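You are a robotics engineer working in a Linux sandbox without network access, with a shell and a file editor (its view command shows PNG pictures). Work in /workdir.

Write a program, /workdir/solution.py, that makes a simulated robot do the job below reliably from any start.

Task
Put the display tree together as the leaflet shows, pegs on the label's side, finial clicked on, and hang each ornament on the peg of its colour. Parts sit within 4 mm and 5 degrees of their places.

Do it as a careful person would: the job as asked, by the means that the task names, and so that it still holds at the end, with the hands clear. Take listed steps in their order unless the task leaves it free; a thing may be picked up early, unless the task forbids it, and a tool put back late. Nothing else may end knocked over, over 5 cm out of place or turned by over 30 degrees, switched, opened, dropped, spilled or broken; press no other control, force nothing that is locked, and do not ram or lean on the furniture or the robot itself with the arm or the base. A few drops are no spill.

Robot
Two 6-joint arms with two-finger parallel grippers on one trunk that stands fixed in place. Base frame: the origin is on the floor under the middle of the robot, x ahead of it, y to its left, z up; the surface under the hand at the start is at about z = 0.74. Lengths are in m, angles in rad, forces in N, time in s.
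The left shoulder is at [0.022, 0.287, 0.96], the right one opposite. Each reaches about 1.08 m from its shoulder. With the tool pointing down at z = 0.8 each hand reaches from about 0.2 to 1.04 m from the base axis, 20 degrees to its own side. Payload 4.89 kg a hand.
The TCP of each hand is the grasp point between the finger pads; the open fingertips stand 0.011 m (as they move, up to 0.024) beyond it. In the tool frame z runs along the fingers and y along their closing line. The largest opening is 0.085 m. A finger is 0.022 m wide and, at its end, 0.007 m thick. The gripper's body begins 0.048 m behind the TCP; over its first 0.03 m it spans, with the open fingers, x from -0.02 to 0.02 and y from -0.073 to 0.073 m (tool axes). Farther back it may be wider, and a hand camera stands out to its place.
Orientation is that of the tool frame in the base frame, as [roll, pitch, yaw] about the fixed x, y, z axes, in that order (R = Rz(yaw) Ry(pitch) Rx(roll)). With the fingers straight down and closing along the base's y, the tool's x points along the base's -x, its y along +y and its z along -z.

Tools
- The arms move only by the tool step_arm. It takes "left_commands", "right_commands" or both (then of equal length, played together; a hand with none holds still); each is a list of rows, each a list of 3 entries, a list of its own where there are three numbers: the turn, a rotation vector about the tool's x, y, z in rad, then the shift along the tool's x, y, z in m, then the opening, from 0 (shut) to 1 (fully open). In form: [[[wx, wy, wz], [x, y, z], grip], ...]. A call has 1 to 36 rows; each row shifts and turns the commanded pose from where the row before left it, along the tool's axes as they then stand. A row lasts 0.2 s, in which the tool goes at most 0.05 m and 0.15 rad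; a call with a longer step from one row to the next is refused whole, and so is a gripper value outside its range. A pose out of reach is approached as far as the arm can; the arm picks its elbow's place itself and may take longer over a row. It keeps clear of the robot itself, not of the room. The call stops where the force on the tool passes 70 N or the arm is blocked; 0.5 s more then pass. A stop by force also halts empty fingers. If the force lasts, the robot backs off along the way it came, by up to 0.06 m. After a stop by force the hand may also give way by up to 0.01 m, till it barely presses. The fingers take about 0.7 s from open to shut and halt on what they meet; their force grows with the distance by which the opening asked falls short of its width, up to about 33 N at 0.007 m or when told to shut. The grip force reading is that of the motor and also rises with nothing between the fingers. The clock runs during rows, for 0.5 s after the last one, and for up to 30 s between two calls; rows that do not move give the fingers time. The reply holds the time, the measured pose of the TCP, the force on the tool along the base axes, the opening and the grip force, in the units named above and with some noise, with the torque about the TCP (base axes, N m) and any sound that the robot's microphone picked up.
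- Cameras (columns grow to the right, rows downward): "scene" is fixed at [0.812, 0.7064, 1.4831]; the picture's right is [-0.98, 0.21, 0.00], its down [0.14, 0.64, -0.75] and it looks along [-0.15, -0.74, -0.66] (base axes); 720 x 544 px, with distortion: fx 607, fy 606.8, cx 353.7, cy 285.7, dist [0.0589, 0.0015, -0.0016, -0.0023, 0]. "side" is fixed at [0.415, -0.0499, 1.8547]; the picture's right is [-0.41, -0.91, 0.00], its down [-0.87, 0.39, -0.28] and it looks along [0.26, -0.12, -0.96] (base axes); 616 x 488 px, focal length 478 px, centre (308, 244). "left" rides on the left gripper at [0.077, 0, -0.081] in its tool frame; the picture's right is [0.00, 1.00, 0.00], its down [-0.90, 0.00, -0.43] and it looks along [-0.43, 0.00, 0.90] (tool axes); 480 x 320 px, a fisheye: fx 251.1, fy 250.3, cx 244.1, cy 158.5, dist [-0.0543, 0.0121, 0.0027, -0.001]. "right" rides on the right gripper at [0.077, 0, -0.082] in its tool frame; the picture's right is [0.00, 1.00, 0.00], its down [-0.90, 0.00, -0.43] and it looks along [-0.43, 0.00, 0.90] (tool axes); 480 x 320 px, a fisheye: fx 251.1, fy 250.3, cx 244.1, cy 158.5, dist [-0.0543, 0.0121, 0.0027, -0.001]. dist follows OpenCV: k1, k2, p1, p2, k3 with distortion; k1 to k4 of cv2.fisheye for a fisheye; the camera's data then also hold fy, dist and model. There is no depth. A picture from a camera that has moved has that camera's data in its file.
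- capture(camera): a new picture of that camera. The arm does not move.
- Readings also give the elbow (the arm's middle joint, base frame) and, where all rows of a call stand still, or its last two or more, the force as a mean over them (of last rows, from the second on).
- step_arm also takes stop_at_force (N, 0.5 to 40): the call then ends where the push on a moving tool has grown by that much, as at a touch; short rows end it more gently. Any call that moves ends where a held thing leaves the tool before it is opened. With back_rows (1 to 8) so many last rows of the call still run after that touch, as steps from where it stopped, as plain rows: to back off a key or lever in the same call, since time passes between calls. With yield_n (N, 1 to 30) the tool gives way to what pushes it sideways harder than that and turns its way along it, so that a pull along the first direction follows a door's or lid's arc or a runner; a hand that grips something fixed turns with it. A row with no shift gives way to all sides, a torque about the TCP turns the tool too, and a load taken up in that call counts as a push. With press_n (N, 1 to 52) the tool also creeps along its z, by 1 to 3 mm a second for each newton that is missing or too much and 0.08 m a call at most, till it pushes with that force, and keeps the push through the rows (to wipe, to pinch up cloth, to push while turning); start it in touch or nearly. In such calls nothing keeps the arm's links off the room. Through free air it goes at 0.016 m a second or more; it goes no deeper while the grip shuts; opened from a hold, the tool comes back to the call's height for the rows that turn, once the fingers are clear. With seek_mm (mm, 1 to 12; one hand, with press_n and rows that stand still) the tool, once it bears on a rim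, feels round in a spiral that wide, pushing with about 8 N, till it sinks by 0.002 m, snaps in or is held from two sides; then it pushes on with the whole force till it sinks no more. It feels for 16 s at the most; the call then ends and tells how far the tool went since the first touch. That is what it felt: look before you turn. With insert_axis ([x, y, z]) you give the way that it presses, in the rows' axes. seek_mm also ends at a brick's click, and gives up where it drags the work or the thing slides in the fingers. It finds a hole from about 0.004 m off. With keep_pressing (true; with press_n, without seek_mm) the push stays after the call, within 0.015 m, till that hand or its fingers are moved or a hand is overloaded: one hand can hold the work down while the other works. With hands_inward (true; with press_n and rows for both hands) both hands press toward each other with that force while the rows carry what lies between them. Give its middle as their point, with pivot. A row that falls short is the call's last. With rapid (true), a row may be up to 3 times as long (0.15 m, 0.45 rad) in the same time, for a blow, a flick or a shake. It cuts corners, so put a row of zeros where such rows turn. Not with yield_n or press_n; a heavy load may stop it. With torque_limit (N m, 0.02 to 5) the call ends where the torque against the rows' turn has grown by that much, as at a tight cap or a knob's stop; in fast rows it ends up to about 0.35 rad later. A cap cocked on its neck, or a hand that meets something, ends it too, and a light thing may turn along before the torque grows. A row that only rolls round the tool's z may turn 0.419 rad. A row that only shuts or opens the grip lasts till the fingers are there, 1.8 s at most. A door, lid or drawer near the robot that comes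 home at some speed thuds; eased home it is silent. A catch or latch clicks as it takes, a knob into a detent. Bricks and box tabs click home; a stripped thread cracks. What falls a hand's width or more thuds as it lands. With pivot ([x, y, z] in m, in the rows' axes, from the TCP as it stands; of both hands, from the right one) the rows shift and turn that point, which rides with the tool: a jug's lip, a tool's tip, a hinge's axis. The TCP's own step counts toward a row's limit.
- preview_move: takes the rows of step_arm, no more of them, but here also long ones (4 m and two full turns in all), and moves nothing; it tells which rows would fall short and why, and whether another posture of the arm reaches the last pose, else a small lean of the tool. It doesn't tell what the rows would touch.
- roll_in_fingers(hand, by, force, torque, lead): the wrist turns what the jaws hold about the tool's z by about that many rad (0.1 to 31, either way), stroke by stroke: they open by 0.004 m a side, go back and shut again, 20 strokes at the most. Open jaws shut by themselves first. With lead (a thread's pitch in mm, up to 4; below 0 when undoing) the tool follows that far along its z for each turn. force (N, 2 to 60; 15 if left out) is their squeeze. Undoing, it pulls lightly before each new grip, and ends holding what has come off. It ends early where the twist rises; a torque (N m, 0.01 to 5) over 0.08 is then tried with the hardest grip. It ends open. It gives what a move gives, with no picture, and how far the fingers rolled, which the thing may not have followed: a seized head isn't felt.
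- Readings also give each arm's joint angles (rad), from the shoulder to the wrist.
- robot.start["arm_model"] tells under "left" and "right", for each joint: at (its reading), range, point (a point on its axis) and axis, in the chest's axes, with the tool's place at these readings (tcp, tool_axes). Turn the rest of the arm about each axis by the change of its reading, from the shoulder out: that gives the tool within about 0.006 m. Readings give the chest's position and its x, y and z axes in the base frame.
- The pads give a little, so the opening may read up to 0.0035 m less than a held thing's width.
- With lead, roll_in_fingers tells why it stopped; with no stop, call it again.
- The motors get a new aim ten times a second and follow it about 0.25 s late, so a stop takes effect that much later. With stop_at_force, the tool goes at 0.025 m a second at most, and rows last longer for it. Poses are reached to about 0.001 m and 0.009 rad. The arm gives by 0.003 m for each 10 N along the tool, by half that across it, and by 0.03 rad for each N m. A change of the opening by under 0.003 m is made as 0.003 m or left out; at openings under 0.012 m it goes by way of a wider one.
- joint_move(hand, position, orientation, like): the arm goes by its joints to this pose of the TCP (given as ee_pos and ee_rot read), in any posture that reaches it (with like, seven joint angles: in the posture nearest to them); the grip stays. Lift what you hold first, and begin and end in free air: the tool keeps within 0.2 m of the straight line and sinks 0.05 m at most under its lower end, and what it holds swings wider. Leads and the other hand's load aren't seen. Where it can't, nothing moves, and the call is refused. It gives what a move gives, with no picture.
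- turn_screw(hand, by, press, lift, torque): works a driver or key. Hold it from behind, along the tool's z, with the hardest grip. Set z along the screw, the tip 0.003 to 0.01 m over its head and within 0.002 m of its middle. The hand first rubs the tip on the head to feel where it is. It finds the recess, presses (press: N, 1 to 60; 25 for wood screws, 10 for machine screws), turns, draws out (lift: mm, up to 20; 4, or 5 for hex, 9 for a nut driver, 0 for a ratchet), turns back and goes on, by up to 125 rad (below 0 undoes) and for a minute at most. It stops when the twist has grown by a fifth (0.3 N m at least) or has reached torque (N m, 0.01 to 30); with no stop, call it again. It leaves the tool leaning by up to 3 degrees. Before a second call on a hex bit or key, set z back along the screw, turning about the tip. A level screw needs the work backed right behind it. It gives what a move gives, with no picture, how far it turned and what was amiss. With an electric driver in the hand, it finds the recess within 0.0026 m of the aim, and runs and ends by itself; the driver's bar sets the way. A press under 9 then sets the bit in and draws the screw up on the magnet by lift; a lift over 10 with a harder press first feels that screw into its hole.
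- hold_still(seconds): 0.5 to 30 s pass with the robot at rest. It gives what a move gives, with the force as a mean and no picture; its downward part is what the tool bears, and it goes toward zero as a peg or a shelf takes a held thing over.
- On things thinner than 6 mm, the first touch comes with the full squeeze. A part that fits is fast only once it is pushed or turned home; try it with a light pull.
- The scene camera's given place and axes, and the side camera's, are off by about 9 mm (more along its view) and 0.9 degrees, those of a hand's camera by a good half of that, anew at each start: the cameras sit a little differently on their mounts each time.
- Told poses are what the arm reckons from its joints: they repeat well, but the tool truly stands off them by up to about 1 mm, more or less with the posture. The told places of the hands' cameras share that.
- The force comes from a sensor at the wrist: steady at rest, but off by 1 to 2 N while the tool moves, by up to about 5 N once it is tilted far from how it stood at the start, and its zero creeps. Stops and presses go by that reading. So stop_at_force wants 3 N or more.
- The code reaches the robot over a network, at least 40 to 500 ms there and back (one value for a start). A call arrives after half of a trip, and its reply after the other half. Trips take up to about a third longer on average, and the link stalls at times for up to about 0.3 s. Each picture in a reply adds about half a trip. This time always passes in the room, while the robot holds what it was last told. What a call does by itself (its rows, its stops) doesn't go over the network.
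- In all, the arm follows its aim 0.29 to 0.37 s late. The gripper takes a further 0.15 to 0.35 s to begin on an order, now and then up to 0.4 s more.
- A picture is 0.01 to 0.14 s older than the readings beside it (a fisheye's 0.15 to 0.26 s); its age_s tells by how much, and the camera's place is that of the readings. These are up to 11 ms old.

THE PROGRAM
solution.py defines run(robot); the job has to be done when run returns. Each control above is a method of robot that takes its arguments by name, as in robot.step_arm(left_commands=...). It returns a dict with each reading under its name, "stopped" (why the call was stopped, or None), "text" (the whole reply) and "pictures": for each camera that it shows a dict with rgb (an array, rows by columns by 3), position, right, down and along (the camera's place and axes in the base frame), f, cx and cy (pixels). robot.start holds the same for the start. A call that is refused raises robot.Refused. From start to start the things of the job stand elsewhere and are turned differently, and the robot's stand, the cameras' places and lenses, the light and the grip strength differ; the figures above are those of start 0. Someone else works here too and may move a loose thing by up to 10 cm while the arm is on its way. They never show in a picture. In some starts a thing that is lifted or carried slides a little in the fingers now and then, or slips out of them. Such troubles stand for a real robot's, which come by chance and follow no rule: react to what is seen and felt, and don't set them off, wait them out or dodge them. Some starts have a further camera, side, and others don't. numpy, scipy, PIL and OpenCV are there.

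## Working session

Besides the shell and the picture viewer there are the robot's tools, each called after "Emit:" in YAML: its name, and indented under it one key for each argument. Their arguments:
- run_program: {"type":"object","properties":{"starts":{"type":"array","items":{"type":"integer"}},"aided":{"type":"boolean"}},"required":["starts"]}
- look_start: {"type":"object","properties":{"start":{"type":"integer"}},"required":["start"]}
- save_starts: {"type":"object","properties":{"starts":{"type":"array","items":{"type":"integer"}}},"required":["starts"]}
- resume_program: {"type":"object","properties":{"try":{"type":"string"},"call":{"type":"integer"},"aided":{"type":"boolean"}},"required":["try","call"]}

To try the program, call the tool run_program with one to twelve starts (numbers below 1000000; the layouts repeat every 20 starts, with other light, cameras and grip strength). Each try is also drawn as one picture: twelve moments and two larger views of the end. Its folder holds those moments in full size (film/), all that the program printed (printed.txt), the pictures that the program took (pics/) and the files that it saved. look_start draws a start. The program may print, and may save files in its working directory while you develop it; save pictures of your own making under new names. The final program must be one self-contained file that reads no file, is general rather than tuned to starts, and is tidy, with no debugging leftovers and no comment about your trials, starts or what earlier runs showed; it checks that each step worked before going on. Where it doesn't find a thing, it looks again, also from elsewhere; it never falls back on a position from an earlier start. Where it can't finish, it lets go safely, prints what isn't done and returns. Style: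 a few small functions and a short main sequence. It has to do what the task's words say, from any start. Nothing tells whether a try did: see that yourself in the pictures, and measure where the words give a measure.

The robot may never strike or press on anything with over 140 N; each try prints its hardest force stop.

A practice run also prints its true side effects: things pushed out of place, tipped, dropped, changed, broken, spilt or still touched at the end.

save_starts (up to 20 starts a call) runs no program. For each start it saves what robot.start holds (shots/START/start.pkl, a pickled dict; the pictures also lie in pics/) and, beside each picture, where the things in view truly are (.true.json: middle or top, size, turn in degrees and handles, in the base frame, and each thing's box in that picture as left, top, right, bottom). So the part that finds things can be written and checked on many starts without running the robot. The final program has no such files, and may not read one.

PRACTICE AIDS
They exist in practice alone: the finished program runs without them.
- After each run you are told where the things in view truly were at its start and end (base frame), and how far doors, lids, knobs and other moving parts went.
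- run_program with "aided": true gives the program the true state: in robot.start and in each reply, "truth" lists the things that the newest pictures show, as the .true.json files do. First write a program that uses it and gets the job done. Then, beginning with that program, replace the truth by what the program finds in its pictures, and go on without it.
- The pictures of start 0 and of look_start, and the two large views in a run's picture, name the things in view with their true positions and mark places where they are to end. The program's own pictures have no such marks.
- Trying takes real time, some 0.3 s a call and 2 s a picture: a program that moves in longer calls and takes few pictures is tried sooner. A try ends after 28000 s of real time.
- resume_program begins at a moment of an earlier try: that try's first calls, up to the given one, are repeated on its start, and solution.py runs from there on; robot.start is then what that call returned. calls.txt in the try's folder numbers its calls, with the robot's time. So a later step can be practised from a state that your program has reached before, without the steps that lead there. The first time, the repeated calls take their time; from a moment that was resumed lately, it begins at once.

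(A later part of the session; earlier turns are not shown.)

```bash
cd /workdir && ls && cat build.sh && wc -l src/*.py && cat src/p1.py
```

```text
build.sh
dev
pics
runs
shots
solution.py
src
src_022
start0
view
#!/bin/bash
cd /workdir; cat "$@" > solution.py; python3 -c "import ast;ast.parse(open('/workdir/solution.py').read())" && wc -l solution.py
  402 src/p1.py
  154 src/p2.py
  560 src/p3.py
 1116 total
"""Builds the display tree and hangs its ornaments.

Poses are 4 x 4 matrices in metres, turns are in degrees, outlines of parts in millimetres.
"""
import itertools
from contextlib import suppress
from copy import copy

import cv2
import numpy as np
from scipy import fft
from scipy.ndimage import distance_transform_edt, gaussian_filter
from scipy.sparse import coo_matrix
from scipy.sparse.csgraph import dijkstra
from scipy.spatial import KDTree
from scipy.spatial.transform import Rotation

MM = 1e-3
TABLE = 0.74
OPEN = 0.085
X, Y, Z = np.eye(3)
inv = np.linalg.inv
norm = np.linalg.norm


# ---------------------------------------------------------------- poses

def pose(place=(0, 0, 0), axes=np.eye(3)):
    T = np.eye(4)
    T[:3, :3], T[:3, 3] = axes, place
    return T


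def shift(x=0., y=0., z=0.):
    return pose((x, y, z))


def turn(axis, degrees):
    return pose(axes=Rotation.from_rotvec(np.radians(degrees) * axis).as_matrix())


def twist(v):
    """The pose for a shift and a rotation vector, or the poses for rows of them."""
    T = np.tile(np.eye(4), v.shape[:-1] + (1, 1))
    T[..., :3, 3], T[..., :3, :3] = v[..., :3], Rotation.from_rotvec(v[..., 3:]).as_matrix()
    return T


def untwist(T):
    return np.r_[T[:3, 3], Rotation.from_matrix(T[:3, :3]).as_rotvec()]


def carry(T, points):
    return np.asarray(points) @ T[:3, :3].T + T[:3, 3]


def unit(v):
    return v / (norm(v, axis=-1, keepdims=True) + 1e-12)


def heading(T):
    return np.degrees(np.arctan2(T[1, 0], T[0, 0]))


def wrap(degrees):
    return (degrees + 180) % 360 - 180


def corners(low, high):
    return np.array(list(itertools.product(*zip(low, high))), float)


# ---------------------------------------------------------------- outlines: rows of point and direction

def line(a, b, gap=3.):
    a, b = np.array(a, float), np.array(b, float)
    n = max(2, round(norm(b - a) / gap))
    return np.hstack([a + (b - a) * (np.arange(n)[:, None] + 0.5) / n, np.tile(unit(b - a), (n, 1))])


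def circle(centre, r, n=16, u=X, v=Y):
    a = np.arange(n)[:, None] * 2 * np.pi / n
    return np.hstack([centre + r * (np.cos(a) * u + np.sin(a) * v), np.cos(a) * v - np.sin(a) * u])


def frame(x, y, cut, gap):
    return np.vstack([line((s * (x - cut), s * y, 0), (s * (cut - x), s * y, 0), gap) for s in (1, -1)] +
                     [line((s * x, s * (cut - y), 0), (s * x, s * (y - cut), 0), gap) for s in (1, -1)])


def rosette(radius, r, start):
    return np.vstack([circle(radius * turn(Z, start + 45 * k)[:3, 0], r, 8) for k in range(8)])


def tube(spine, r, eye):
    side = r * unit(np.cross(spine[:, 3:], spine[:, :3] - eye))
    return np.vstack([np.hstack([spine[:, :3] + s * side, spine[:, 3:]]) for s in (1, -1)])


def block(low, high, eye):
    """The edges of a box that stand against what is behind it."""
    edges = []
    for a, b in itertools.combinations(corners(low, high), 2):
        facing = np.where(a == high, eye > a, eye < a)
        if (a == b).sum() == 2 and facing[a == b].sum() == 1:
            edges.append(line(a + unit(b - a), b - unit(b - a), np.sqrt(norm(b - a)) / 3))
    return np.vstack(edges)


def foot_outline(eye):
    return np.vstack([frame(79.3, 54.3, 6, 3), rosette(41.5, 7.4, 22.5), rosette(41.5, 3.05, 22.5),
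                      rosette(25.5, 2.45, 0), rosette(51.1, 1.9, 0)])


def mast_outline(eye):
    """From its lower shoulder, with the thin end toward x."""
    steps = [block((a, -h, -h), (b, h, h), eye) for a, b, h in ((-105, 0, 10), (0, 92, 7.8), (92, 108, 5.6))]
    return np.vstack(steps + [tube(line((109, 0, 0), (117, 0, 0), 2), 3.75, eye)])


def butt_outline(eye):
    """The upper edges of the lying mast's thick end."""
    return np.vstack([line((-105, -9, 10), (-105, 9, 10), 1)] + [line((-104, y, 10), (-80, y, 10), 2) for y in (-10, 10)])


def peg(x):
    """A peg's root in its arm's frame; it points along its own -y."""
    return shift(x * MM, -0.014, -0.008) @ turn(X, -5.2)


def arm_outline(half, hole, pegs):
    """From the top of the hole, with the pegs toward -y."""
    dots = [circle(x * X, 6.25) for p in pegs for x in ([p] if p else [-16, 16])]
    dots += [circle((p + d) * X, 3.05, 8) for p in pegs if p for d in (-11.6, 11.6)]
    top = np.vstack(dots + [frame(hole, hole, 1, 1.5), frame(half, 14, 3, 5)])
    front = np.vstack([circle((p, -14, -8), 6.25, v=Z) for p in pegs] + [line((3 - half, -14, -16), (half - 3, -14, -16), 5)])
    spines = np.vstack([line(*carry(peg(p), [-0.005 * Y, -0.025 * Y]) / MM) for p in pegs])
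    return lambda eye: np.vstack([top] * int(eye[2] > 10) + [front] * int(eye[1] < -50) + [tube(spines, 2.25, eye)])


def ornament_outline(eye):
    """From the middle of the face, with the ring toward x; from near by the dots and the back edge show too."""
    back = circle(-9 * Z, 24, 64)
    detail = [rosette(17.5, 3.1, 22.5), rosette(10.8, 2.2, 0), back[back[:, :2] @ eye[:2] / 24 - 24 > 0.25 * norm(eye)]]
    return np.vstack([circle(0 * X, 24, 64), tube(circle(RING / MM, 7.85, 20), 2.1, eye)] + detail * int(norm(eye) < 220))


def finial_outline(eye):
    """From the middle of the ball."""
    u = unit(np.cross(eye, Y + 0.3 * X))
    ball, base = circle(0 * X, 14.3, 48, u, np.cross(unit(eye), u)), circle(-17.2 * Z, 13.2, 32)
    shows = norm(np.cross(base[:, :3], unit(eye)), axis=1) > 16
    return np.vstack([ball[ball[:, 2] > -5], base[shows & (base[:, :2] @ eye[:2] > 0)]])


def tray_outline(x, y):
    return lambda eye: np.vstack([frame(x, y, 8, 4), frame(x - 6, y - 6, 4, 4)])


def fingers_outline(eye):
    """The pads of the open fingers, in the tool frame."""
    ends = (((-10.5, 42.6, -23), (-10.5, 42.6, 8)), ((-8, 42.6, 11.2), (8, 42.6, 11.2)), ((-8, 42.6, -26.1), (6, 42.6, -26.1)),
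            ((11, 44.2, -23), (11, 44.2, 7)), ((11, 49.5, -23), (11, 49.5, 2)),
            ((11, 44.5, 8.4), (11, 48.5, 8.4)), ((11, 45, -25.8), (11, 49, -25.8)))
    pad = np.vstack([line(a, b, 1) for a, b in ends])
    return np.vstack([pad, pad * [1, -1, 1, 1, -1, 1]])


def leaflet_outline(eye):
    """From the middle of the lower edge; the sheet leans toward y."""
    sides = [line((x, 0, 0), (x, 30, 60)) for x in (-210, 210)]
    return np.vstack(sides + [line((-210, 0, 0), (210, 0, 0), 5)])


def slab(low, high, gap=6.):
    """Points that fill a box."""
    lines = [np.linspace(a, b, int(np.ceil((b - a) / gap)) + 1) for a, b in zip(low, high)]
    return np.array(list(itertools.product(*lines)))


class Thing:
    """A thing's looks and shape, its pose as last seen, and whether it is on the tree.

    Its origin lies `rest` mm over the table. Its paint shows at a share `cover` of the points `on`, and not at those `off`.
    `body` is its points for keeping clear of it, `turns` the headings to try for it, `width` its width in the fingers,
    `blocked` the closing lines of the grasps that have met something.
    """

    def __init__(self, name, outline, rest=0, paint=None, on=None, off=None, body=(), turns=(0,), width=0, cover=0.6):
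        self.name, self.outline, self.rest, self.paint, self.cover = name, outline, rest * MM, paint, cover
        self.patches = [(rows[:, :3] * MM, sign / len(rows)) for sign, rows in ((1, on), (-1, off)) if rows is not None]
        self.body = np.vstack([np.zeros((0, 3))] + [rows[:, :3] for rows in body]) * MM
        self.turns, self.width, self.pose, self.mounted, self.blocked = turns, width * MM, None, False, []

    def edges(self, T, eye):
        rows = self.outline(carry(inv(T), eye) / MM)
        return rows[:, :3] * MM, rows[:, 3:]


RING = np.array([33, 0, -4.5]) * MM
PEGS = {'long arm': dict(green=129, yellow=43, orange=-43, red=-129), 'short arm': dict(pink=86, purple=0, blue=-86)}
HUES = dict(green=116, yellow=50, orange=24, red=1, pink=335, purple=271, blue=225)
SATURATIONS = dict(green=0.48, yellow=0.68, orange=0.68, red=0.62, pink=0.37, purple=0.4, blue=0.57)


def make_things():
    """A paint is a hue, its spread, a range of saturation and a range of brightness."""
    bright, middle, all_round, across = (0.3, 9), np.zeros(3), range(0, 360, 3), range(-110, -69, 2)
    wood, brown, black = (40, 14, (0.22, 0.6), bright), (22, 16, (0.22, 0.8), (-1, 0.8)), (0, 999, (-1, 9), (-1, 0.5))
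    gold, white = (46, 10, (0.48, 9), bright), (0, 999, (-1, 0.24), (0.6, 9))
    paints = {name: (hue, 13 if hue < 60 or hue > 340 else 24, (0.45 if hue < 60 else 0.22, 9), bright) for name, hue in HUES.items()}
    mast_ends = np.vstack([line(-102 * X, -85 * X), line(90 * X, 107 * X)])
    round_mast = np.vstack([circle(centre, 3) for centre in (-115 * X, 127 * X, (112, 12, 0), (112, -12, 0))])
    things = [
        Thing('foot', foot_outline, 30, black, frame(72, 52, 0, 3), None, [slab((-85, -60, 0), (85, 60, 0))], range(0, 180, 5)),
        Thing('mast', mast_outline, 15, brown, mast_ends, round_mast, [slab((-105, -10, -10), (118, 10, 10), 10)], all_round, 20, 1),
        Thing('finial', finial_outline, 19, gold, circle(middle, 9), circle(middle, 21),
              [circle(middle, 14), circle(10 * Z, 10), circle(14 * Z, 3), circle(-17 * Z, 13)], [0], 28),
        Thing('leaflet', leaflet_outline, 0, white, line((-210, 10, 20), (210, 10, 20)), line((-210, -15, 0), (210, -15, 0)),
              [carry(turn(X, -27), slab((-210, 0, 0), (210, 0, 300), 12))], across)]
    for name, half, hole, colour, dot in (('long arm', 150, 8, 'orange', -43), ('short arm', 107, 5.8, 'blue', -86)):
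        body = [slab((-half, -14, 0), (half, 14, 0))] + [slab((x, -46, -4), (x, -14, -4)) for x in PEGS[name].values()]
        outline = arm_outline(half, hole, PEGS[name].values())
        things.append(Thing(name, outline, 21, paints[colour], circle(dot * X, 3), None, body, all_round, 28))
    for name, half in (('stick tray', 120), ('ornament tray', 110)):
        rim = [frame(165, half, 0, 4), frame(159, half - 6, 0, 4)]
        things.append(Thing(name, tray_outline(165, half), 9, wood, frame(162, half - 3, 0, 4), frame(153, half - 12, 0, 4), rim, across))
    for name, paint in paints.items():
        body = [circle(middle, r, 2 * r) for r in (24, 16, 6)] + [circle(RING / MM, 10)]
        things.append(Thing(name, ornament_outline, 12, paint, circle(middle, 21.5, 48), None, body, range(0, 360, 10), 48))
    return {thing.name: thing for thing in things}


# ---------------------------------------------------------------- seeing

UNITS = np.repeat([MM, np.radians(1)], 3)
SCATTER = np.vstack([np.zeros(6), np.random.default_rng(0).triangular(-2.2, 0, 2.2, (8000, 6))])


def sample(image, uv):
    uv = uv.astype(np.float32)
    return cv2.remap(image, uv[..., 0], uv[..., 1], cv2.INTER_LINEAR)


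def fingertip(width):
    """How far the fingertips stand beyond the TCP."""
    return np.interp(width, [0.019, 0.028, 0.047, 0.064, 0.085], [0.0245, 0.0239, 0.0216, 0.0182, 0.0111])


class View:
    """A picture of a hand's fisheye camera; `clear` marks the pixels that the fingers leave free."""

    def __init__(self, picture, tool, width, camera):
        self.pose, self.lens = tool @ camera, picture
        self.rgb = cv2.GaussianBlur(picture['rgb'].astype(np.float32) / 255, (0, 0), 0.6)
        self.lab = cv2.cvtColor(self.rgb, cv2.COLOR_RGB2Lab)
        self.clear = np.zeros(self.rgb.shape[:2], np.uint8)
        cv2.circle(self.clear, (round(picture['cx']), round(picture['cy'])), 240, 1, -1)
        self.clear[:4], self.clear[-4:], self.clear[:, :4], self.clear[:, -4:] = 0, 0, 0, 0
        tip, gap = fingertip(width), width / 2 - 0.0005
        pad = corners((-0.012, gap, tip - 0.04), (0.012, gap + 0.009, tip + 0.001))
        link = corners((-0.014, gap + 0.004, tip - 0.055), (0.014, gap + 0.024, tip - 0.02))
        knuckle = np.vstack([link - 0.012 * Z, corners((-0.02, 0.01, -0.075), (0.02, 0.068, -0.055))])
        for part, side in itertools.product((pad, link, knuckle), (1, -1)):
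            hull = cv2.convexHull(np.round(self.pixels(carry(tool, part * [1, side, 1]))).astype(np.int32))
            cv2.fillConvexPoly(self.clear, hull, 0)

    def project(self, q):
        lens, r = self.lens, np.hypot(q[..., 0], q[..., 1]) + 1e-12
        a = np.minimum(np.arctan2(r, q[..., 2]), 1.4)
        s = a * np.polyval(list(lens['dist'])[::-1] + [1], a * a) / r
        return np.stack([lens['cx'] + lens['f'] * s * q[..., 0], lens['cy'] + lens['fy'] * s * q[..., 1]], -1)

    def pixels(self, points):
        return self.project(carry(inv(self.pose), points))

    def shows(self, uv):
        return sample(self.clear, uv[None])[0] > 0


def nearest_edges(view, uv, normal, reach):
    """How far along each normal the likeliest edge lies, and how plain it is."""
    s = np.arange(-reach - 1, reach + 1.1, 0.5)
    path, along = uv[:, None] + s[:, None] * normal[:, None], normal[:, None, ::-1] * [1, -1]
    profile = sum(sample(view.lab, path + k * along) for k in (-1, 0, 1)) / 3
    slope, s = norm(profile[:, 2:] - profile[:, :-2], axis=-1), s[1:-1]
    peak = (slope[:, 1:-1] >= slope[:, :-2]) & (slope[:, 1:-1] > slope[:, 2:])
    k = 1 + np.argmax(peak * np.sqrt(slope[:, 1:-1]) * np.exp(-0.5 * (s[1:-1] / reach) ** 2), 1)
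    a, b, c = (slope[np.arange(len(k)), k + d] for d in (-1, 0, 1))
    offset = s[k] + np.clip(0.25 * (a - c) / np.minimum(a - 2 * b + c, -1e-6), -0.5, 0.5)
    return offset, peak.any(1) * np.clip(b / 4, 0, 1) ** 2


def edge_terms(view, thing, T, sigma, reach):
    points, directions = thing.edges(T, view.pose[:3, 3])
    uv = view.pixels(carry(T, points))
    normal = unit(view.pixels(carry(T, points + 1e-4 * directions)) - uv)[:, ::-1] * [1, -1]
    slopes = [((view.pixels(carry(T @ twist(d), points)) - uv) * normal).sum(1) * 1e3 for d in np.diag(sigma) * 1e-3]
    return np.column_stack(slopes + [*nearest_edges(view, uv, normal, reach)])[view.shows(uv)]


def fit(views, thing, T, doubt, x=np.zeros(6)):
    """Fits the outline to the edges near T, whose doubt is in mm and degrees along its own axes; begins x doubts off.

    Returns the pose and its quality: the share of the outline that lies on edges, less a little for a long way from T.
    """
    sigma = doubt * UNITS
    for reach in (4, 3, 3, 2, 2, 1.5):
        terms = np.vstack([edge_terms(view, thing, T @ twist(x * sigma), sigma, reach) for view in views])
        J, offset, plain, d = terms[:, :6], terms[:, 6], terms[:, 7], np.zeros(6)
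        for _ in range(6):
            weight = plain / (1 + ((offset - J @ d) / (0.25 * reach)) ** 2) ** 2
            d = np.linalg.solve(J.T @ (J * weight[:, None]) + np.eye(6), J.T @ (weight * offset) - x)
        x = x + d
    return T @ twist(x * sigma), plain @ (np.abs(offset - J @ d) < 0.8) / max(len(plain), 40) - 0.015 * x @ x


def likeness(view, paint):
    hue, spread, saturation, brightness = paint
    h, s, v = np.moveaxis(cv2.cvtColor(view.rgb, cv2.COLOR_RGB2HSV), -1, 0)
    v = v / np.percentile(v[view.clear > 0], 75)
    within = [np.clip(np.minimum(c - low, high - c) / 0.1 + 0.5, 0, 1) for c, (low, high) in ((s, saturation), (v, brightness))]
    return (np.exp(-0.5 * (wrap(h - hue) / spread) ** 4) * within[0] * within[1] * view.clear).astype(np.float32)


def edge_field(lab, faint):
    """For each pixel, the plainness of its edge and twice the angle of its normal, as a complex number."""
    g = np.gradient(lab, axis=0) + 1j * np.gradient(lab, axis=1)
    return ((g * g).sum(-1) / ((np.abs(g) ** 2).sum(-1) + faint)).astype(np.complex64)


def spot(view, thing, T, span, turns, others=()):
    """Searches T's plane within span, but not where others lie, for the thing's outline and paint.

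    Returns the best pose and its score.
    """
    eye, cell = carry(inv(T), view.pose[:3, 3]), (2.5 if span > 0.05 else 2) * MM
    n = fft.next_fast_len(int(2 * (span + norm(thing.edges(T, view.pose[:3, 3])[0], axis=1).max()) / cell) + 16)
    grid = np.dstack([*(np.mgrid[:n, :n] - n // 2) * cell, np.zeros((n, n))])
    uv = view.pixels(carry(T, grid))
    edges = edge_field(sample(view.lab, uv), 6) * cv2.erode(sample(view.clear, uv), np.ones((3, 3)))
    edges = fft.fft2(gaussian_filter(edges, 0.7) - gaussian_filter(edges, 4))
    painted = fft.fft2(sample(likeness(view, thing.paint), uv))

    def flat(points):
        return (eye + (points - eye) * eye[2] / (eye[2] - points[:, 2:]))[:, :2] @ [1, 1j] / cell

    def match(image, where, weights):
        kernel, at = np.zeros((n, n), np.complex64), np.round(where)
        np.add.at(kernel, (at.real.astype(int) % n, at.imag.astype(int) % n), weights)
        return fft.ifft2(image * fft.fft2(kernel).conj()).real

    best, allowed = (T, 0), (np.abs(grid) <= span).all(-1)
    for place in others:
        allowed &= norm(carry(T, grid) - place, axis=-1) > 0.03
    for spin in (turn(Z, degrees) for degrees in turns):
        points, directions = (carry(spin, rows) for rows in thing.edges(T @ spin, view.pose[:3, 3]))
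        along = np.exp(2j * np.angle(flat(points + 1e-4 * directions) - flat(points)))
        paint = sum(match(painted, flat(carry(spin, patch)), weight) for patch, weight in thing.patches)
        score = match(edges, flat(points), -along / len(points)) * np.clip(paint / thing.cover, 0, 1) * allowed
        k = np.unravel_index(score.argmax(), score.shape)
        if score[k] > best[1]:
            best = T @ shift(*grid[k]) @ spin, score[k]
    return best


def likeliest(views, thing, poses):
    """The indices of the first pose and of those of the many others that lie best on edges."""
    score = 0
    for view in views:
        points, directions = (rows[::2] for rows in thing.edges(poses[0], view.pose[:3, 3]))
        along = (view.pixels(carry(poses[0], points + 1e-4 * directions)) - view.pixels(carry(poses[0], points))) @ [1j, 1]
        edges = gaussian_filter(edge_field(view.lab, 2) * view.clear, 1.5)
        uv = view.pixels(points @ poses[:, :3, :3].transpose(0, 2, 1) + poses[:, None, :3, 3])
        score += ((sample(edges.real, uv) + 1j * sample(edges.imag, uv)) @ -np.exp(-2j * np.angle(along))).real
    return [0, *np.argsort(-score)[:8]]


def best_of(fits):
    return max(fits, key=lambda found: found[1])


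def search(views, thing, poses, doubt):
    """The best fit near any of the poses."""
    return best_of(fit(views, thing, poses[k], doubt) for k in likeliest(views, thing, poses))


def refit(views, thing, T, doubt):
    """The best fit within twice the doubt of T."""
    return best_of(fit(views, thing, T, doubt, SCATTER[k]) for k in likeliest(views, thing, T @ twist(SCATTER * doubt * UNITS)))


def find_camera(pictures, tool):
    """The camera's pose in the tool frame, from where it sees the open fingers; `tool` goes with the last picture."""
    axes = Rotation.from_matrix(np.column_stack([pictures[-1][axis] for axis in ('right', 'down', 'along')]))
    told = inv(tool) @ pose(pictures[-1]['position'], axes.as_matrix())
    views = [View(picture, np.eye(4), OPEN, told) for picture in pictures]
    for view in views:
        view.clear[:] = 1
    offsets = sorted(itertools.product(np.arange(-18, 19, 1.5) * MM, repeat=3), key=norm)
    fingers = search(views, Thing('fingers', fingers_outline), np.array([*map(pose, offsets)]), (2, 2, 2, 0.3, 0.3, 0.3))[0]
    return inv(fingers) @ told
```

```bash
cd /workdir && cat src/p2.py
```

```text
# ---------------------------------------------------------------- moving

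class Missed(Exception):
    """A step has not worked."""


def need(condition, complaint):
    if not condition:
        raise Missed(complaint)


def hand_at(point, bearing=0., tilt=0., spin=0.):
    """The tool pose that leans by `tilt` from straight down toward `bearing`; with no spin its camera trails."""
    return shift(*point) @ turn(Z, bearing) @ turn(Y, 180 - tilt) @ turn(Z, spin)


def apart(A, B):
    """The distance and the angle between two poses."""
    v = untwist(inv(A) @ B)
    return norm(v[:3]), np.degrees(norm(v[3:]))


def near(A, B, distance, degrees):
    return np.all(np.less(apart(A, B), (distance, degrees)))


def at_height(T, z):
    return shift(z=z - T[2, 3]) @ T


def raised(T, z):
    return at_height(T, max(z, T[2, 3]))


def steps_through(poses, step, degrees=8):
    """The poses, with as many between them as keeps each step within the length and the angle."""
    path = poses[:1]
    for a, b in zip(poses, poses[1:]):
        n = int(1 + np.max(np.divide(apart(a, b), (step, degrees))))
        spin, way = untwist(inv(a) @ b) * [0, 0, 0, 1, 1, 1], b[:3, 3] - a[:3, 3]
        path += [pose(way * s) @ a @ twist(spin * s) for s in np.arange(1, n + 1) / n]
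    return path


class Hand:
    """One arm: `at` is its measured pose and `aim` the commanded one; its wrist stays to the left of `fence`.

    `hold` is the pose of the thing `held` in the tool frame, and `span` the opening that it was gripped with.
    """

    def __init__(self, robot, name):
        self.robot, self.name, self.side = robot, name, 1 if name == 'left' else -1
        self.read(robot.start)
        self.aim, self.grip, self.fence = self.at, 1., -1.
        self.camera = self.held = self.hold = self.span = None

    def read(self, reply):
        self.at = pose(reply[self.name + '_ee_pos'], Rotation.from_euler('xyz', reply[self.name + '_ee_rot']).as_matrix())
        self.width, self.force = reply[self.name + '_gripper_width'], np.array(reply[self.name + '_wrist_force'])
        self.reply = reply

    def wrist(self, T):
        """The last joint's angle for a tool pose, and how far the arm has to stretch for it."""
        centre = carry(T, -0.242 * Z) - [0.06, 0.42 * self.side, 0.96]
        swing = np.arctan2(centre[1], centre[0]) + self.side * np.arcsin(0.134 / np.hypot(*centre[:2]))
        normal = np.array([-np.sin(swing), np.cos(swing), 0])
        cross = unit(np.cross(T[:3, 2], normal))
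        roll = np.degrees(np.arctan2(-cross @ T[:3, 1], -cross @ T[:3, 0]))
        return roll, norm(centre - 0.1 * cross + self.side * 0.134 * normal)

    def reaches(self, T):
        roll, stretch = self.wrist(T)
        return abs(roll) < 170 and stretch < 0.805 and carry(T, -0.242 * Z)[1] > self.fence

    def rolled(self, place, z, like):
        """The tool pose at a place and along z that has the last joint at the angle `like`."""
        x = unit(np.cross(Y, z))
        T = pose(place, np.column_stack([x, np.cross(unit(z), x), unit(z)]))
        return T @ turn(Z, self.wrist(T)[0] - like)

    def move(self, *goals, step=0.04, rest=2, **options):
        """Goes straight through the goals, at most `step` a row. Returns whether nothing stopped it."""
        path = steps_through([self.aim, *goals], step)[1:]
        for first in range(0, max(len(path), 1), 28):
            leg = steps_through([self.aim] + path[first:first + 28], 1.1 * step, 8.3)
            leg += leg[-1:] * rest
            if len(leg) > 37:
                return False
            steps = [untwist(inv(a) @ b) for a, b in zip(leg, leg[1:])]
            rows = [[v[3:].tolist(), v[:3].tolist(), self.grip] for v in steps]
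            self.read(self.robot.step_arm(**{self.name + '_commands': rows}, **options))
            self.aim = leg[-1] if near(leg[-1], self.at, 2.5 * MM, 1.2) and not self.reply['stopped'] else self.at
            if self.reply['stopped']:
                return False
        return True

    def way(self, *poses):
        """A path by way of the poses that keeps the last joint within its range."""
        path = []
        for ends in zip(poses, poses[1:]):
            a, b = (np.r_[T[:3, 3], T[:3, 2], self.wrist(T)[0]] for T in ends)
            n = int(1 + max(norm((b - a)[:3]) / 0.035, (60 * norm((b - a)[3:6]) + abs(b - a)[6]) / 7))
            path += [self.rolled(v[:3], v[3:6], v[6]) for v in np.linspace(a, b, n + 1)[1:]]
        return path

    def go(self, *goals):
        """Goes through free air by way of the goals."""
        went = self.move(*self.way(self.aim, *goals))
        if went and not near(self.at, goals[-1], 2.5 * MM, 1.2):
            went = self.move(goals[-1])
        need(went and near(self.at, goals[-1], 5 * MM, 3), 'the %s hand did not get through' % self.name)

    def fly(self, goal, height):
        """Rises, crosses over at the height or above, and comes down."""
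        self.go(raised(self.aim, height), raised(goal, height), goal)

    def settle(self, goal):
        """Makes a short move as exactly as the arm can."""
        for _ in range(4):
            self.move(goal, step=0.01, rest=1)
            if apart(self.at, goal)[0] < 0.7 * MM:
                break
            self.aim = pose(self.at[:3, 3], self.aim[:3, :3])

    def touch(self, goal, force=5, step=4 * MM):
        """Goes to the goal unless it meets something. Returns whether it got there."""
        return self.move(goal, step=step, stop_at_force=force)

    def fingers(self, width):
        self.grip = float(width / OPEN)
        self.move(rest=6)

    def picture(self):
        return self.robot.capture(camera=self.name)['pictures'][self.name]

    def look(self):
        return View(self.picture(), self.at, self.width, self.camera)


def obstacles(things, *skip):
    return np.vstack([carry(thing.pose, thing.body) for thing in things.values() if thing.pose is not None and thing not in skip])


def room(points, T, width):
    """The distance of each point from the hand at T, with its fingers that far apart."""
    p, gap, tip = carry(inv(T), points) / MM, width / 2 / MM, fingertip(width) / MM
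    p[:, 1] = np.abs(p[:, 1])
    boxes = np.array([((-11, gap - 4, tip - 37), (11, gap + 8, tip)), ((-14, gap, tip - 67), (14, gap + 24, tip - 20)),
                      ((-20, 0, -78), (20, 68, -45)), ((-55, 0, -200), (38, 45, -75)), ((38, 0, -115), (102, 25, -70)),
                      ((-60, 0, -310), (60, 60, -170))])
    beyond = np.maximum(boxes[:, 0] - p[:, None], p[:, None] - boxes[:, 1])
    return (norm(np.maximum(beyond, 0), axis=-1) + np.minimum(beyond.max(-1), 0)).min(-1) * MM
```

```bash
cd /workdir && sed -n 1,330p src/p3.py
```

```text
# ---------------------------------------------------------------- finding

HIGH = 1.05
GAPE = 0.01
FLAT = (3, 3, 0.3, 0.2, 0.2, 2)
LOOKOUTS = dict(left=[(0.58, 0.22), (0.76, 0.18), (0.84, -0.04), (0.60, -0.04)], right=[(0.74, -0.32), (0.55, -0.32)])
LEAST_SCORE = {'foot': 0.14, 'mast': 0.1, 'long arm': 0.2, 'short arm': 0.2, 'finial': 0.4,
               'leaflet': 0.1, 'stick tray': 0.08, 'ornament tray': 0.08}


def overhead(hand, x, y):
    """Takes the hand to where its camera looks down on a place."""
    x, y, hand.grip = max(x, 0.45), max(y, hand.fence + 0.01), 1.
    poses = [hand_at((x - 0.007 * tilt, y, HIGH), 0, tilt) for tilt in range(0, 41, 5)]
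    hand.fly(next((T for T in poses if hand.reaches(T)), poses[-1]), HIGH)


def park(hand):
    home = hand_at((0.38, 0.42 * hand.side, HIGH + 0.08))
    if not near(hand.at, home, 0.02, 5):
        hand.fly(home, HIGH)


def colour_at(view, T):
    """The colour of the ornament at T."""
    rim = sample(view.rgb, view.pixels(carry(T, circle(0 * X, 21.5, 48)[:, :3] * MM))[None])
    hue, saturation, _ = cv2.cvtColor(rim, cv2.COLOR_RGB2HSV)[0].T
    hue = np.degrees(np.angle(saturation ** 2 @ np.exp(1j * np.radians(hue))))
    return min(HUES, key=lambda name: np.hypot(wrap(HUES[name] - hue), 100 * (SATURATIONS[name] - np.median(saturation))))


def sight(views, thing, place, span):
    """Looks for a lying thing within span of a place and keeps its pose. Returns whether it was there."""
    flat, others = shift(*place[:2], TABLE + thing.rest), []
    while len(others) < 4:
        T, score, view = best_of((*spot(view, thing, flat, span, thing.turns, others), view) for view in views)
        if score < LEAST_SCORE.get(thing.name, 0.3):
            break
        T = fit([view], thing, T, (3, 3, 2, 0.5, 0.5, 4))[0]
        if thing.name not in HUES or colour_at(view, T) == thing.name:
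            thing.pose = T
            return True
        others.append(T[:3, 3])
    return False


def find(hand, thing):
    """Looks down on the thing's last place, and failing that all over the table. Returns the picture."""
    places = [(*place, 0.2) for place in LOOKOUTS[hand.name] + [(0.72, -0.08), (0.55, -0.08)]]
    for x, y, span in places if thing.pose is None else [(*thing.pose[:2, 3], 0.15)] + places:
        overhead(hand, x, y)
        view = hand.look()
        if sight([view], thing, (x, y), span):
            return view
    raise Missed('the %s is not to be seen' % thing.name)


def survey(hand, things):
    """Learns where the hand's camera sits and where the things on its side of the table lie."""
    shots = []
    for place in LOOKOUTS[hand.name]:
        overhead(hand, *place)
        shots.append((hand.picture(), hand.at))
    hand.camera = find_camera([picture for picture, _ in shots], hand.at)
    views = [View(*shot, hand.width, hand.camera) for shot in shots]
    names = ['stick tray', 'foot', 'mast', *PEGS, 'finial'] if hand.side > 0 else ['ornament tray', 'leaflet', *HUES]
    for name in names:
        x, y = np.mean(LOOKOUTS[hand.name], 0) + (0.33 if name == 'leaflet' else 0.05, -0.03)
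        if not sight(views, things[name], (x, y), 0.17 if name == 'leaflet' else 0.28):
            find(hand, things[name])
    if hand.side < 0:
        hand.fence = things['ornament tray'].pose[1, 3] - 0.07


def look_at(hand, point, distance, bearing, tilt):
    """Takes a picture of a point toward the bearing, or as nearly so as the hand reaches."""
    leans = [hand_at((0, 0, 0), share * bearing, tilt) for share in np.linspace(1, 0, 10)]
    poses = [pose(point - carry(T @ hand.camera, distance * Z)) @ T for T in leans]
    hand.fly(next(filter(hand.reaches, poses), poses[0]), HIGH)
    return hand.look()


def label_shows(view, T):
    """Whether the long side toward T's -y is brighter in its middle than at its ends."""
    middle, ends = (np.median(sample(view.rgb, view.pixels(carry(T, slab(*box, 2) * MM))[None]))
                    for box in (((-45, -60, -20), (45, -60, -10)), ((62, -60, -20), (72, -60, -10))))
    return middle > 1.35 * ends


def find_foot(hand, things):
    """Finds the foot, with its label toward its -y; what is on the tree goes with it."""
    foot, before = copy(things['foot']), things['foot'].pose
    find(hand, foot)
    bearing = wrap(2 * (heading(foot.pose) + 90 + 35 * hand.side)) / 2 - 35 * hand.side
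    foot.pose = shift(*foot.pose[:2, 3], TABLE + foot.rest) @ turn(Z, bearing - 90)
    view = look_at(hand, carry(foot.pose, -0.03 * Y), 0.3, np.clip(bearing * hand.side, -90, 30) * hand.side, 15)
    confirm([view], foot, FLAT)
    things['foot'].pose = foot.pose @ turn(Z, 0 if label_shows(view, foot.pose) else 180)
    for thing in things.values():
        if thing.mounted and not near(before, things['foot'].pose, 4 * MM, 3):
            thing.pose = things['foot'].pose @ inv(before) @ thing.pose


# ---------------------------------------------------------------- taking and letting go

SLIDES = np.array([shift(x * MM, 0, z * MM + 0.01) @ turn(Y, a) @ shift(z=-0.01)
                   for x, z, a in sorted(itertools.product(np.arange(-18, 19, 1.5), repeat=3), key=norm)])


def girth(thing, G):
    """The thing's width in the fingers with the grasp G; an ornament may also be taken from rim to ring."""
    return thing.width + 19 * MM * (thing.name in HUES and abs(G[0, 1]) > 0.9)


def best_grasp(hand, things, thing, grasps):
    """Of the grasps, given with their drawbacks, the one that is within reach and has most room."""
    points = obstacles(things, thing)
    points = points[norm(points - thing.pose[:3, 3], axis=1) < 0.45]
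    tall = points[:, 2] > max(thing.pose[2, 3], TABLE + 0.02)
    best, most = None, -np.inf
    for G, drawback in grasps:
        T = thing.pose @ G
        drawback = MM * (drawback + 4 * sum(abs(T[:3, 1] @ across) > 0.9 for across in thing.blocked))
        if 6 * MM - drawback > most and hand.reaches(T):
            gaps = np.min([room(points, shift(z=z) @ T, girth(thing, G) + GAPE) for z in (0, 0.04, 0.08, 0.12)], axis=0)
            if gaps[tall].min(initial=1) > 3 * MM and gaps.min(initial=6 * MM) - drawback > most:
                best, most = G, gaps.min(initial=6 * MM) - drawback
    need(best is not None, 'the %s is out of reach' % thing.name)
    return best


def in_tray(tray, thing):
    return np.all(np.abs(carry(inv(tray.pose), thing.pose[:3, 3])[:2]) < tray.body.max(0)[:2])


def take(hand, things, thing, grasps):
    """Finds the thing, closes in on it by sight, and lifts it."""
    view = find(hand, thing)
    if thing.name in HUES:
        thing.pose = at_height(thing.pose, TABLE + (14 if in_tray(things['ornament tray'], thing) else 9) * MM)
    for other in things.values():
        if other.name in (*HUES, 'finial') and other is not thing and not other.mounted and near(other.pose, thing.pose, 0.2, 999):
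            sight([view], other, other.pose[:2, 3], 0.12)
    grasp = best_grasp(hand, things, thing, grasps)
    doubt = np.array((4, 4, 1.5, 1, 1, 3) if thing.name in ('mast', *PEGS) else (4, 4, 4, 3, 3, 5))
    hand.grip = (girth(thing, grasp) + GAPE) / OPEN
    hand.fly(shift(z=0.06) @ thing.pose @ grasp, HIGH)
    for height, share in ((0.015, 1), (0, 0.5)):
        T, quality = refit([hand.look()], thing, thing.pose, share * doubt)
        need(quality > 0.4, 'the %s is no longer there' % thing.name)
        thing.pose = T
        hand.touch(shift(z=height) @ T @ grasp)
    if not near(hand.at, T @ grasp, 4 * MM, 3):
        thing.blocked.append(hand.at[:3, 1])
        raise Missed('something is in the way of the %s' % thing.name)
    hand.fingers(0)
    need(abs(hand.width - girth(thing, grasp)) < 3.5 * MM, 'the fingers missed the %s' % thing.name)
    along_pads = untwist(inv(hand.at) @ T @ grasp) * [1, 0, 1, 0, 1, 0]
    hand.held, hand.hold, hand.span = thing, twist(along_pads) @ inv(grasp), hand.width
    hand.go(shift(z=0.04) @ hand.aim)


def check_hold(hand):
    """Sees how the held thing now sits in the fingers. Returns the picture.

    An arm can only slide along the pads; of the finial only the ball shows, which tells nothing of a turn.
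    """
    thing, held = hand.held, hand.at @ hand.hold
    need(abs(hand.width - hand.span) < 3.5 * MM, 'the %s has slipped' % thing.name)
    view, across = hand.look(), 0.2 if thing.name in PEGS else 2
    doubt = np.array([2, across, 2, across, 2, across])
    T, quality = fit([view], thing, held, doubt / 4)
    if thing.name == 'finial':
        slid, better = refit([view], thing, held, (4, 4, 1.5, 0.1, 0.1, 0.1))
    else:
        slid, better = search([view], thing, hand.at @ SLIDES @ hand.hold, doubt)
    if better > quality + 0.12:
        T, quality = slid, better
    need(quality > 0.35, 'the %s has moved in the fingers' % thing.name)
    hand.hold = inv(hand.at) @ T
    return view


def confirm(views, thing, doubt):
    T, quality = refit(views, thing, thing.pose, doubt)
    need(quality > 0.3, 'the %s is no longer there' % thing.name)
    thing.pose = T


def let_go(hand, back=0.06):
    hand.held.pose = hand.at @ hand.hold
    hand.fingers(min(hand.span + 0.016, OPEN))
    hand.held = None
    hand.move(hand.aim @ shift(z=-back))


def lay_down(hand, things, T):
    """Carries the held thing to T, no higher than it must, and sets it down."""
    goal, points = T @ inv(hand.hold), obstacles(things, hand.held)
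    for height in (0.81, 0.87, 0.93, 1.02):
        way = hand.way(raised(hand.aim, height), raised(goal, height))
        load = np.vstack([carry(tool @ hand.hold, hand.held.body) for tool in way])
        if min(KDTree(points).query(load)[0].min(), *(room(points, tool, hand.width).min() for tool in way)) > 0.02:
            break
    hand.fly(shift(z=0.015) @ goal, height)
    hand.touch(shift(z=-0.008) @ goal, 4, 2 * MM)
    let_go(hand)


def lay_aside(hand, things, places, turns):
    """Lays the held thing at the freest of the places that the hand reaches, with the first of the turns that serves."""
    points = obstacles(things, hand.held)[:, :2]
    places = sorted(places, key=lambda place: -norm(points - place[:2], axis=1).min())
    poses = (pose(place, T[:3, :3]) for place in places for T in turns)
    T = next((T for T in poses if hand.reaches(T @ inv(hand.hold))), None)
    need(T is not None, 'there is no place for the %s' % hand.held.name)
    lay_down(hand, things, T)


def recover(hand, things):
    """After a miss: puts what the hand still holds back where it lay, or notes where it fell, and rises."""
    hand.move(rest=4)
    if hand.held and hand.width > hand.span / 2:
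        lay_down(hand, things, hand.held.pose)
    elif hand.held:
        hand.held.pose, hand.held = at_height(hand.at @ hand.hold, TABLE + hand.held.rest), None
    hand.fingers(max(hand.width, 0.045))
    hand.move(hand.aim @ shift(z=-0.03), shift(z=0.03) @ hand.aim @ shift(z=-0.03))


def seat(hand, T, force, slack):
    """Lowers the held thing to within slack of T; where it catches on the way, lifts it a little and tries beside."""
    for k in range(20):
        aside = turn(Z, 137.5 * k)[:2, 0] @ [1.2 * np.cross(hand.at[:3, 1], Z), 0.5 * hand.at[:3, 1]] * np.sqrt(k) * MM
        height = (hand.at @ hand.hold - T)[2, 3]
        hand.settle(pose(aside + (height + 4 * MM * (k > 0)) * Z) @ T @ inv(hand.hold))
        free = hand.touch(pose(aside - 10 * MM * Z) @ T @ inv(hand.hold), force, 2 * MM)
        need(hand.width > hand.span - 3.5 * MM, 'the %s has slipped' % hand.held.name)
        need(not free, 'the %s meets nothing' % hand.held.name)
        if (hand.at @ hand.hold - T)[2, 3] < slack:
            return
    raise Missed('the %s does not go home' % hand.held.name)


# ---------------------------------------------------------------- the foot's way

def work_place(things):
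    """Where both hands can work on the tree: beside the stick tray, short of the leaflet, label to the right."""
    leaflet = carry(things['leaflet'].pose, [0.21 * X, -0.21 * X])[:, 0].min()
    return shift(min(leaflet - 0.2, 0.77), things['stick tray'].pose[1, 3] - 0.25, TABLE + 0.03)


def foot_route(things):
    """The foot's poses on its roomiest way to the work place, in steps of 1 cm or 10 degrees."""
    foot, goal, cell = things['foot'].pose, work_place(things), 2 * MM
    points = obstacles(things, things['foot'], things['mast'])
    edge = carry(things['stick tray'].pose, things['stick tray'].body)[:, 0].min() - 0.02
    free = np.ones((700, 700), bool)
    free[:int(edge / cell)] = False
    free[tuple(np.clip((points[points[:, 2] < TABLE + 0.04, :2].T + [[0], [0.7]]) / cell, 0, 699).astype(int))] = False
    grid = np.mgrid[-36:17, -24:21, :36]
    places, headings = foot[:2, 3] @ [1, 1j] + 0.01 * (grid[0] + 1j * grid[1]), heading(foot) + 10 * grid[2]
    rim = places[..., None] + np.exp(1j * np.radians(headings))[..., None] * (frame(85, 60, 0, 10)[:, :2] @ [MM, 1j * MM])
    gaps = distance_transform_edt(free)[(rim.real / cell).astype(int), ((rim.imag + 0.7) / cell).astype(int)].min(-1) * cell
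    outside = 100 * np.maximum(places.real - 0.9, 0) + 1e5 * np.maximum(edge + 0.07 - places.real, 0)
    nodes, edges = np.arange(gaps.size).reshape(gaps.shape), []
    for step in [(1, 0, 0), (0, 1, 0), (1, 1, 0), (1, -1, 0), (0, 0, 1)]:
        ends = np.roll(nodes, step, (0, 1, 2))
        gap = np.minimum(gaps, gaps.flat[ends]) - WOBBLE * step[2]
        cost = norm(np.multiply(step, (1, 1, 4))) * (1 + 30 * np.exp(-gap / 0.005) + outside)
        edges.append(np.array([cost, nodes, ends])[:, np.abs(places - places.flat[ends]) < 0.02])
    cost, a, b = np.hstack(edges)
    costs, before = dijkstra(coo_matrix((cost, (a.astype(int), b.astype(int)))), False, nodes[36, 24, 0], True)
    way = [np.argmin(costs + (800 * np.abs(places - goal[:2, 3] @ [1, 1j]) + 5 * np.abs(wrap(headings))).ravel())]
    while before[way[0]] >= 0:
        way.insert(0, before[way[0]])
    return [shift(places.flat[k].real, places.flat[k].imag, goal[2, 3]) @ turn(Z, headings.flat[k]) for k in way]


def mast_side(hand, route):
    """The mast's pose in the foot with which the hand can follow the route farthest, and that part of the route."""
    def stretch(socket):
        tools = [T @ socket @ MAST_GRASP for T in route]
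        fine = [hand.reaches(T) and -118 < np.degrees(np.arctan2(T[1, 2], T[0, 2])) < 45 for T in tools]
        return socket, route[:(fine + [False]).index(False)]
    socket, part = max((stretch(turn(Z, 90 * k) @ UPRIGHT) for k in range(4)), key=lambda option: len(option[1]))
    need(part, 'the foot is out of reach')
    return socket, part


def wobbled(route):
    """The route with small circles in its turns: the foot turns lightly only while it slides."""
    path, phase = [], 0
    for a, b in zip(route, route[1:]):
        angle = wrap(heading(b) - heading(a))
        if abs(angle) < 1:
            path.append(b)
        for s in np.arange(1, 10) / 9 if abs(angle) >= 1 else ():
            phase += 30
            path.append(pose(WOBBLE * turn(Z, phase)[:3, 0]) @ a @ turn(Z, angle * s))
    return path + route[-1:]


# ---------------------------------------------------------------- the steps

WOBBLE = 0.01
UPRIGHT = shift(z=0.083) @ turn(Y, -90)
ARM_TOPS = {'long arm': 0.016, 'short arm': 0.106}
MAST_GRASP = hand_at((-0.043, 0, 0.017), 180, 45, 180)
ARM_GRASP = hand_at((-0.027, 0, 0.0105), 0, 45, 180)
FINIAL_GRASPS = [(hand_at((0, 0, 0), bearing, 45, 180) @ shift(z=-0.016), abs(wrap(bearing + 90)) / 60) for bearing in range(-180, 180, 15)]


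def ornament_grasps():
    """Across the disc clear of the ring, or from rim to ring, with the fingertips just clear of what it lies on."""
    sides = [(aside + back, 0, -6) for back in (0, 180) for aside in range(-40, 41, 10)] + [(90, 9.5, -7.5), (-90, 9.5, -7.5)]
    for (aside, x, z), lean in itertools.product(sides, (12, 0, 24, -12, 36, -24)):
        G = hand_at(np.array([x, 0, z + 6 * np.sin(np.radians(abs(lean)))]) * MM, 180 + aside, lean)
        G = G @ shift(np.sign(lean) * 0.005, 0, -fingertip((48 + 2 * x) * MM))
        yield G, abs(aside) / 20 + abs(lean - 10) / 16 if hangable(inv(G)) else 3.5 + abs(lean) / 16 + x / 6


def hangable(hold):
    """Whether an ornament is held with the camera over its ring and the hand leaning away from the ring."""
    return hold[1, 1] < -0.82 and hold[2, 0] < 0.08


def take_ornament(hand, things, ornament):
```

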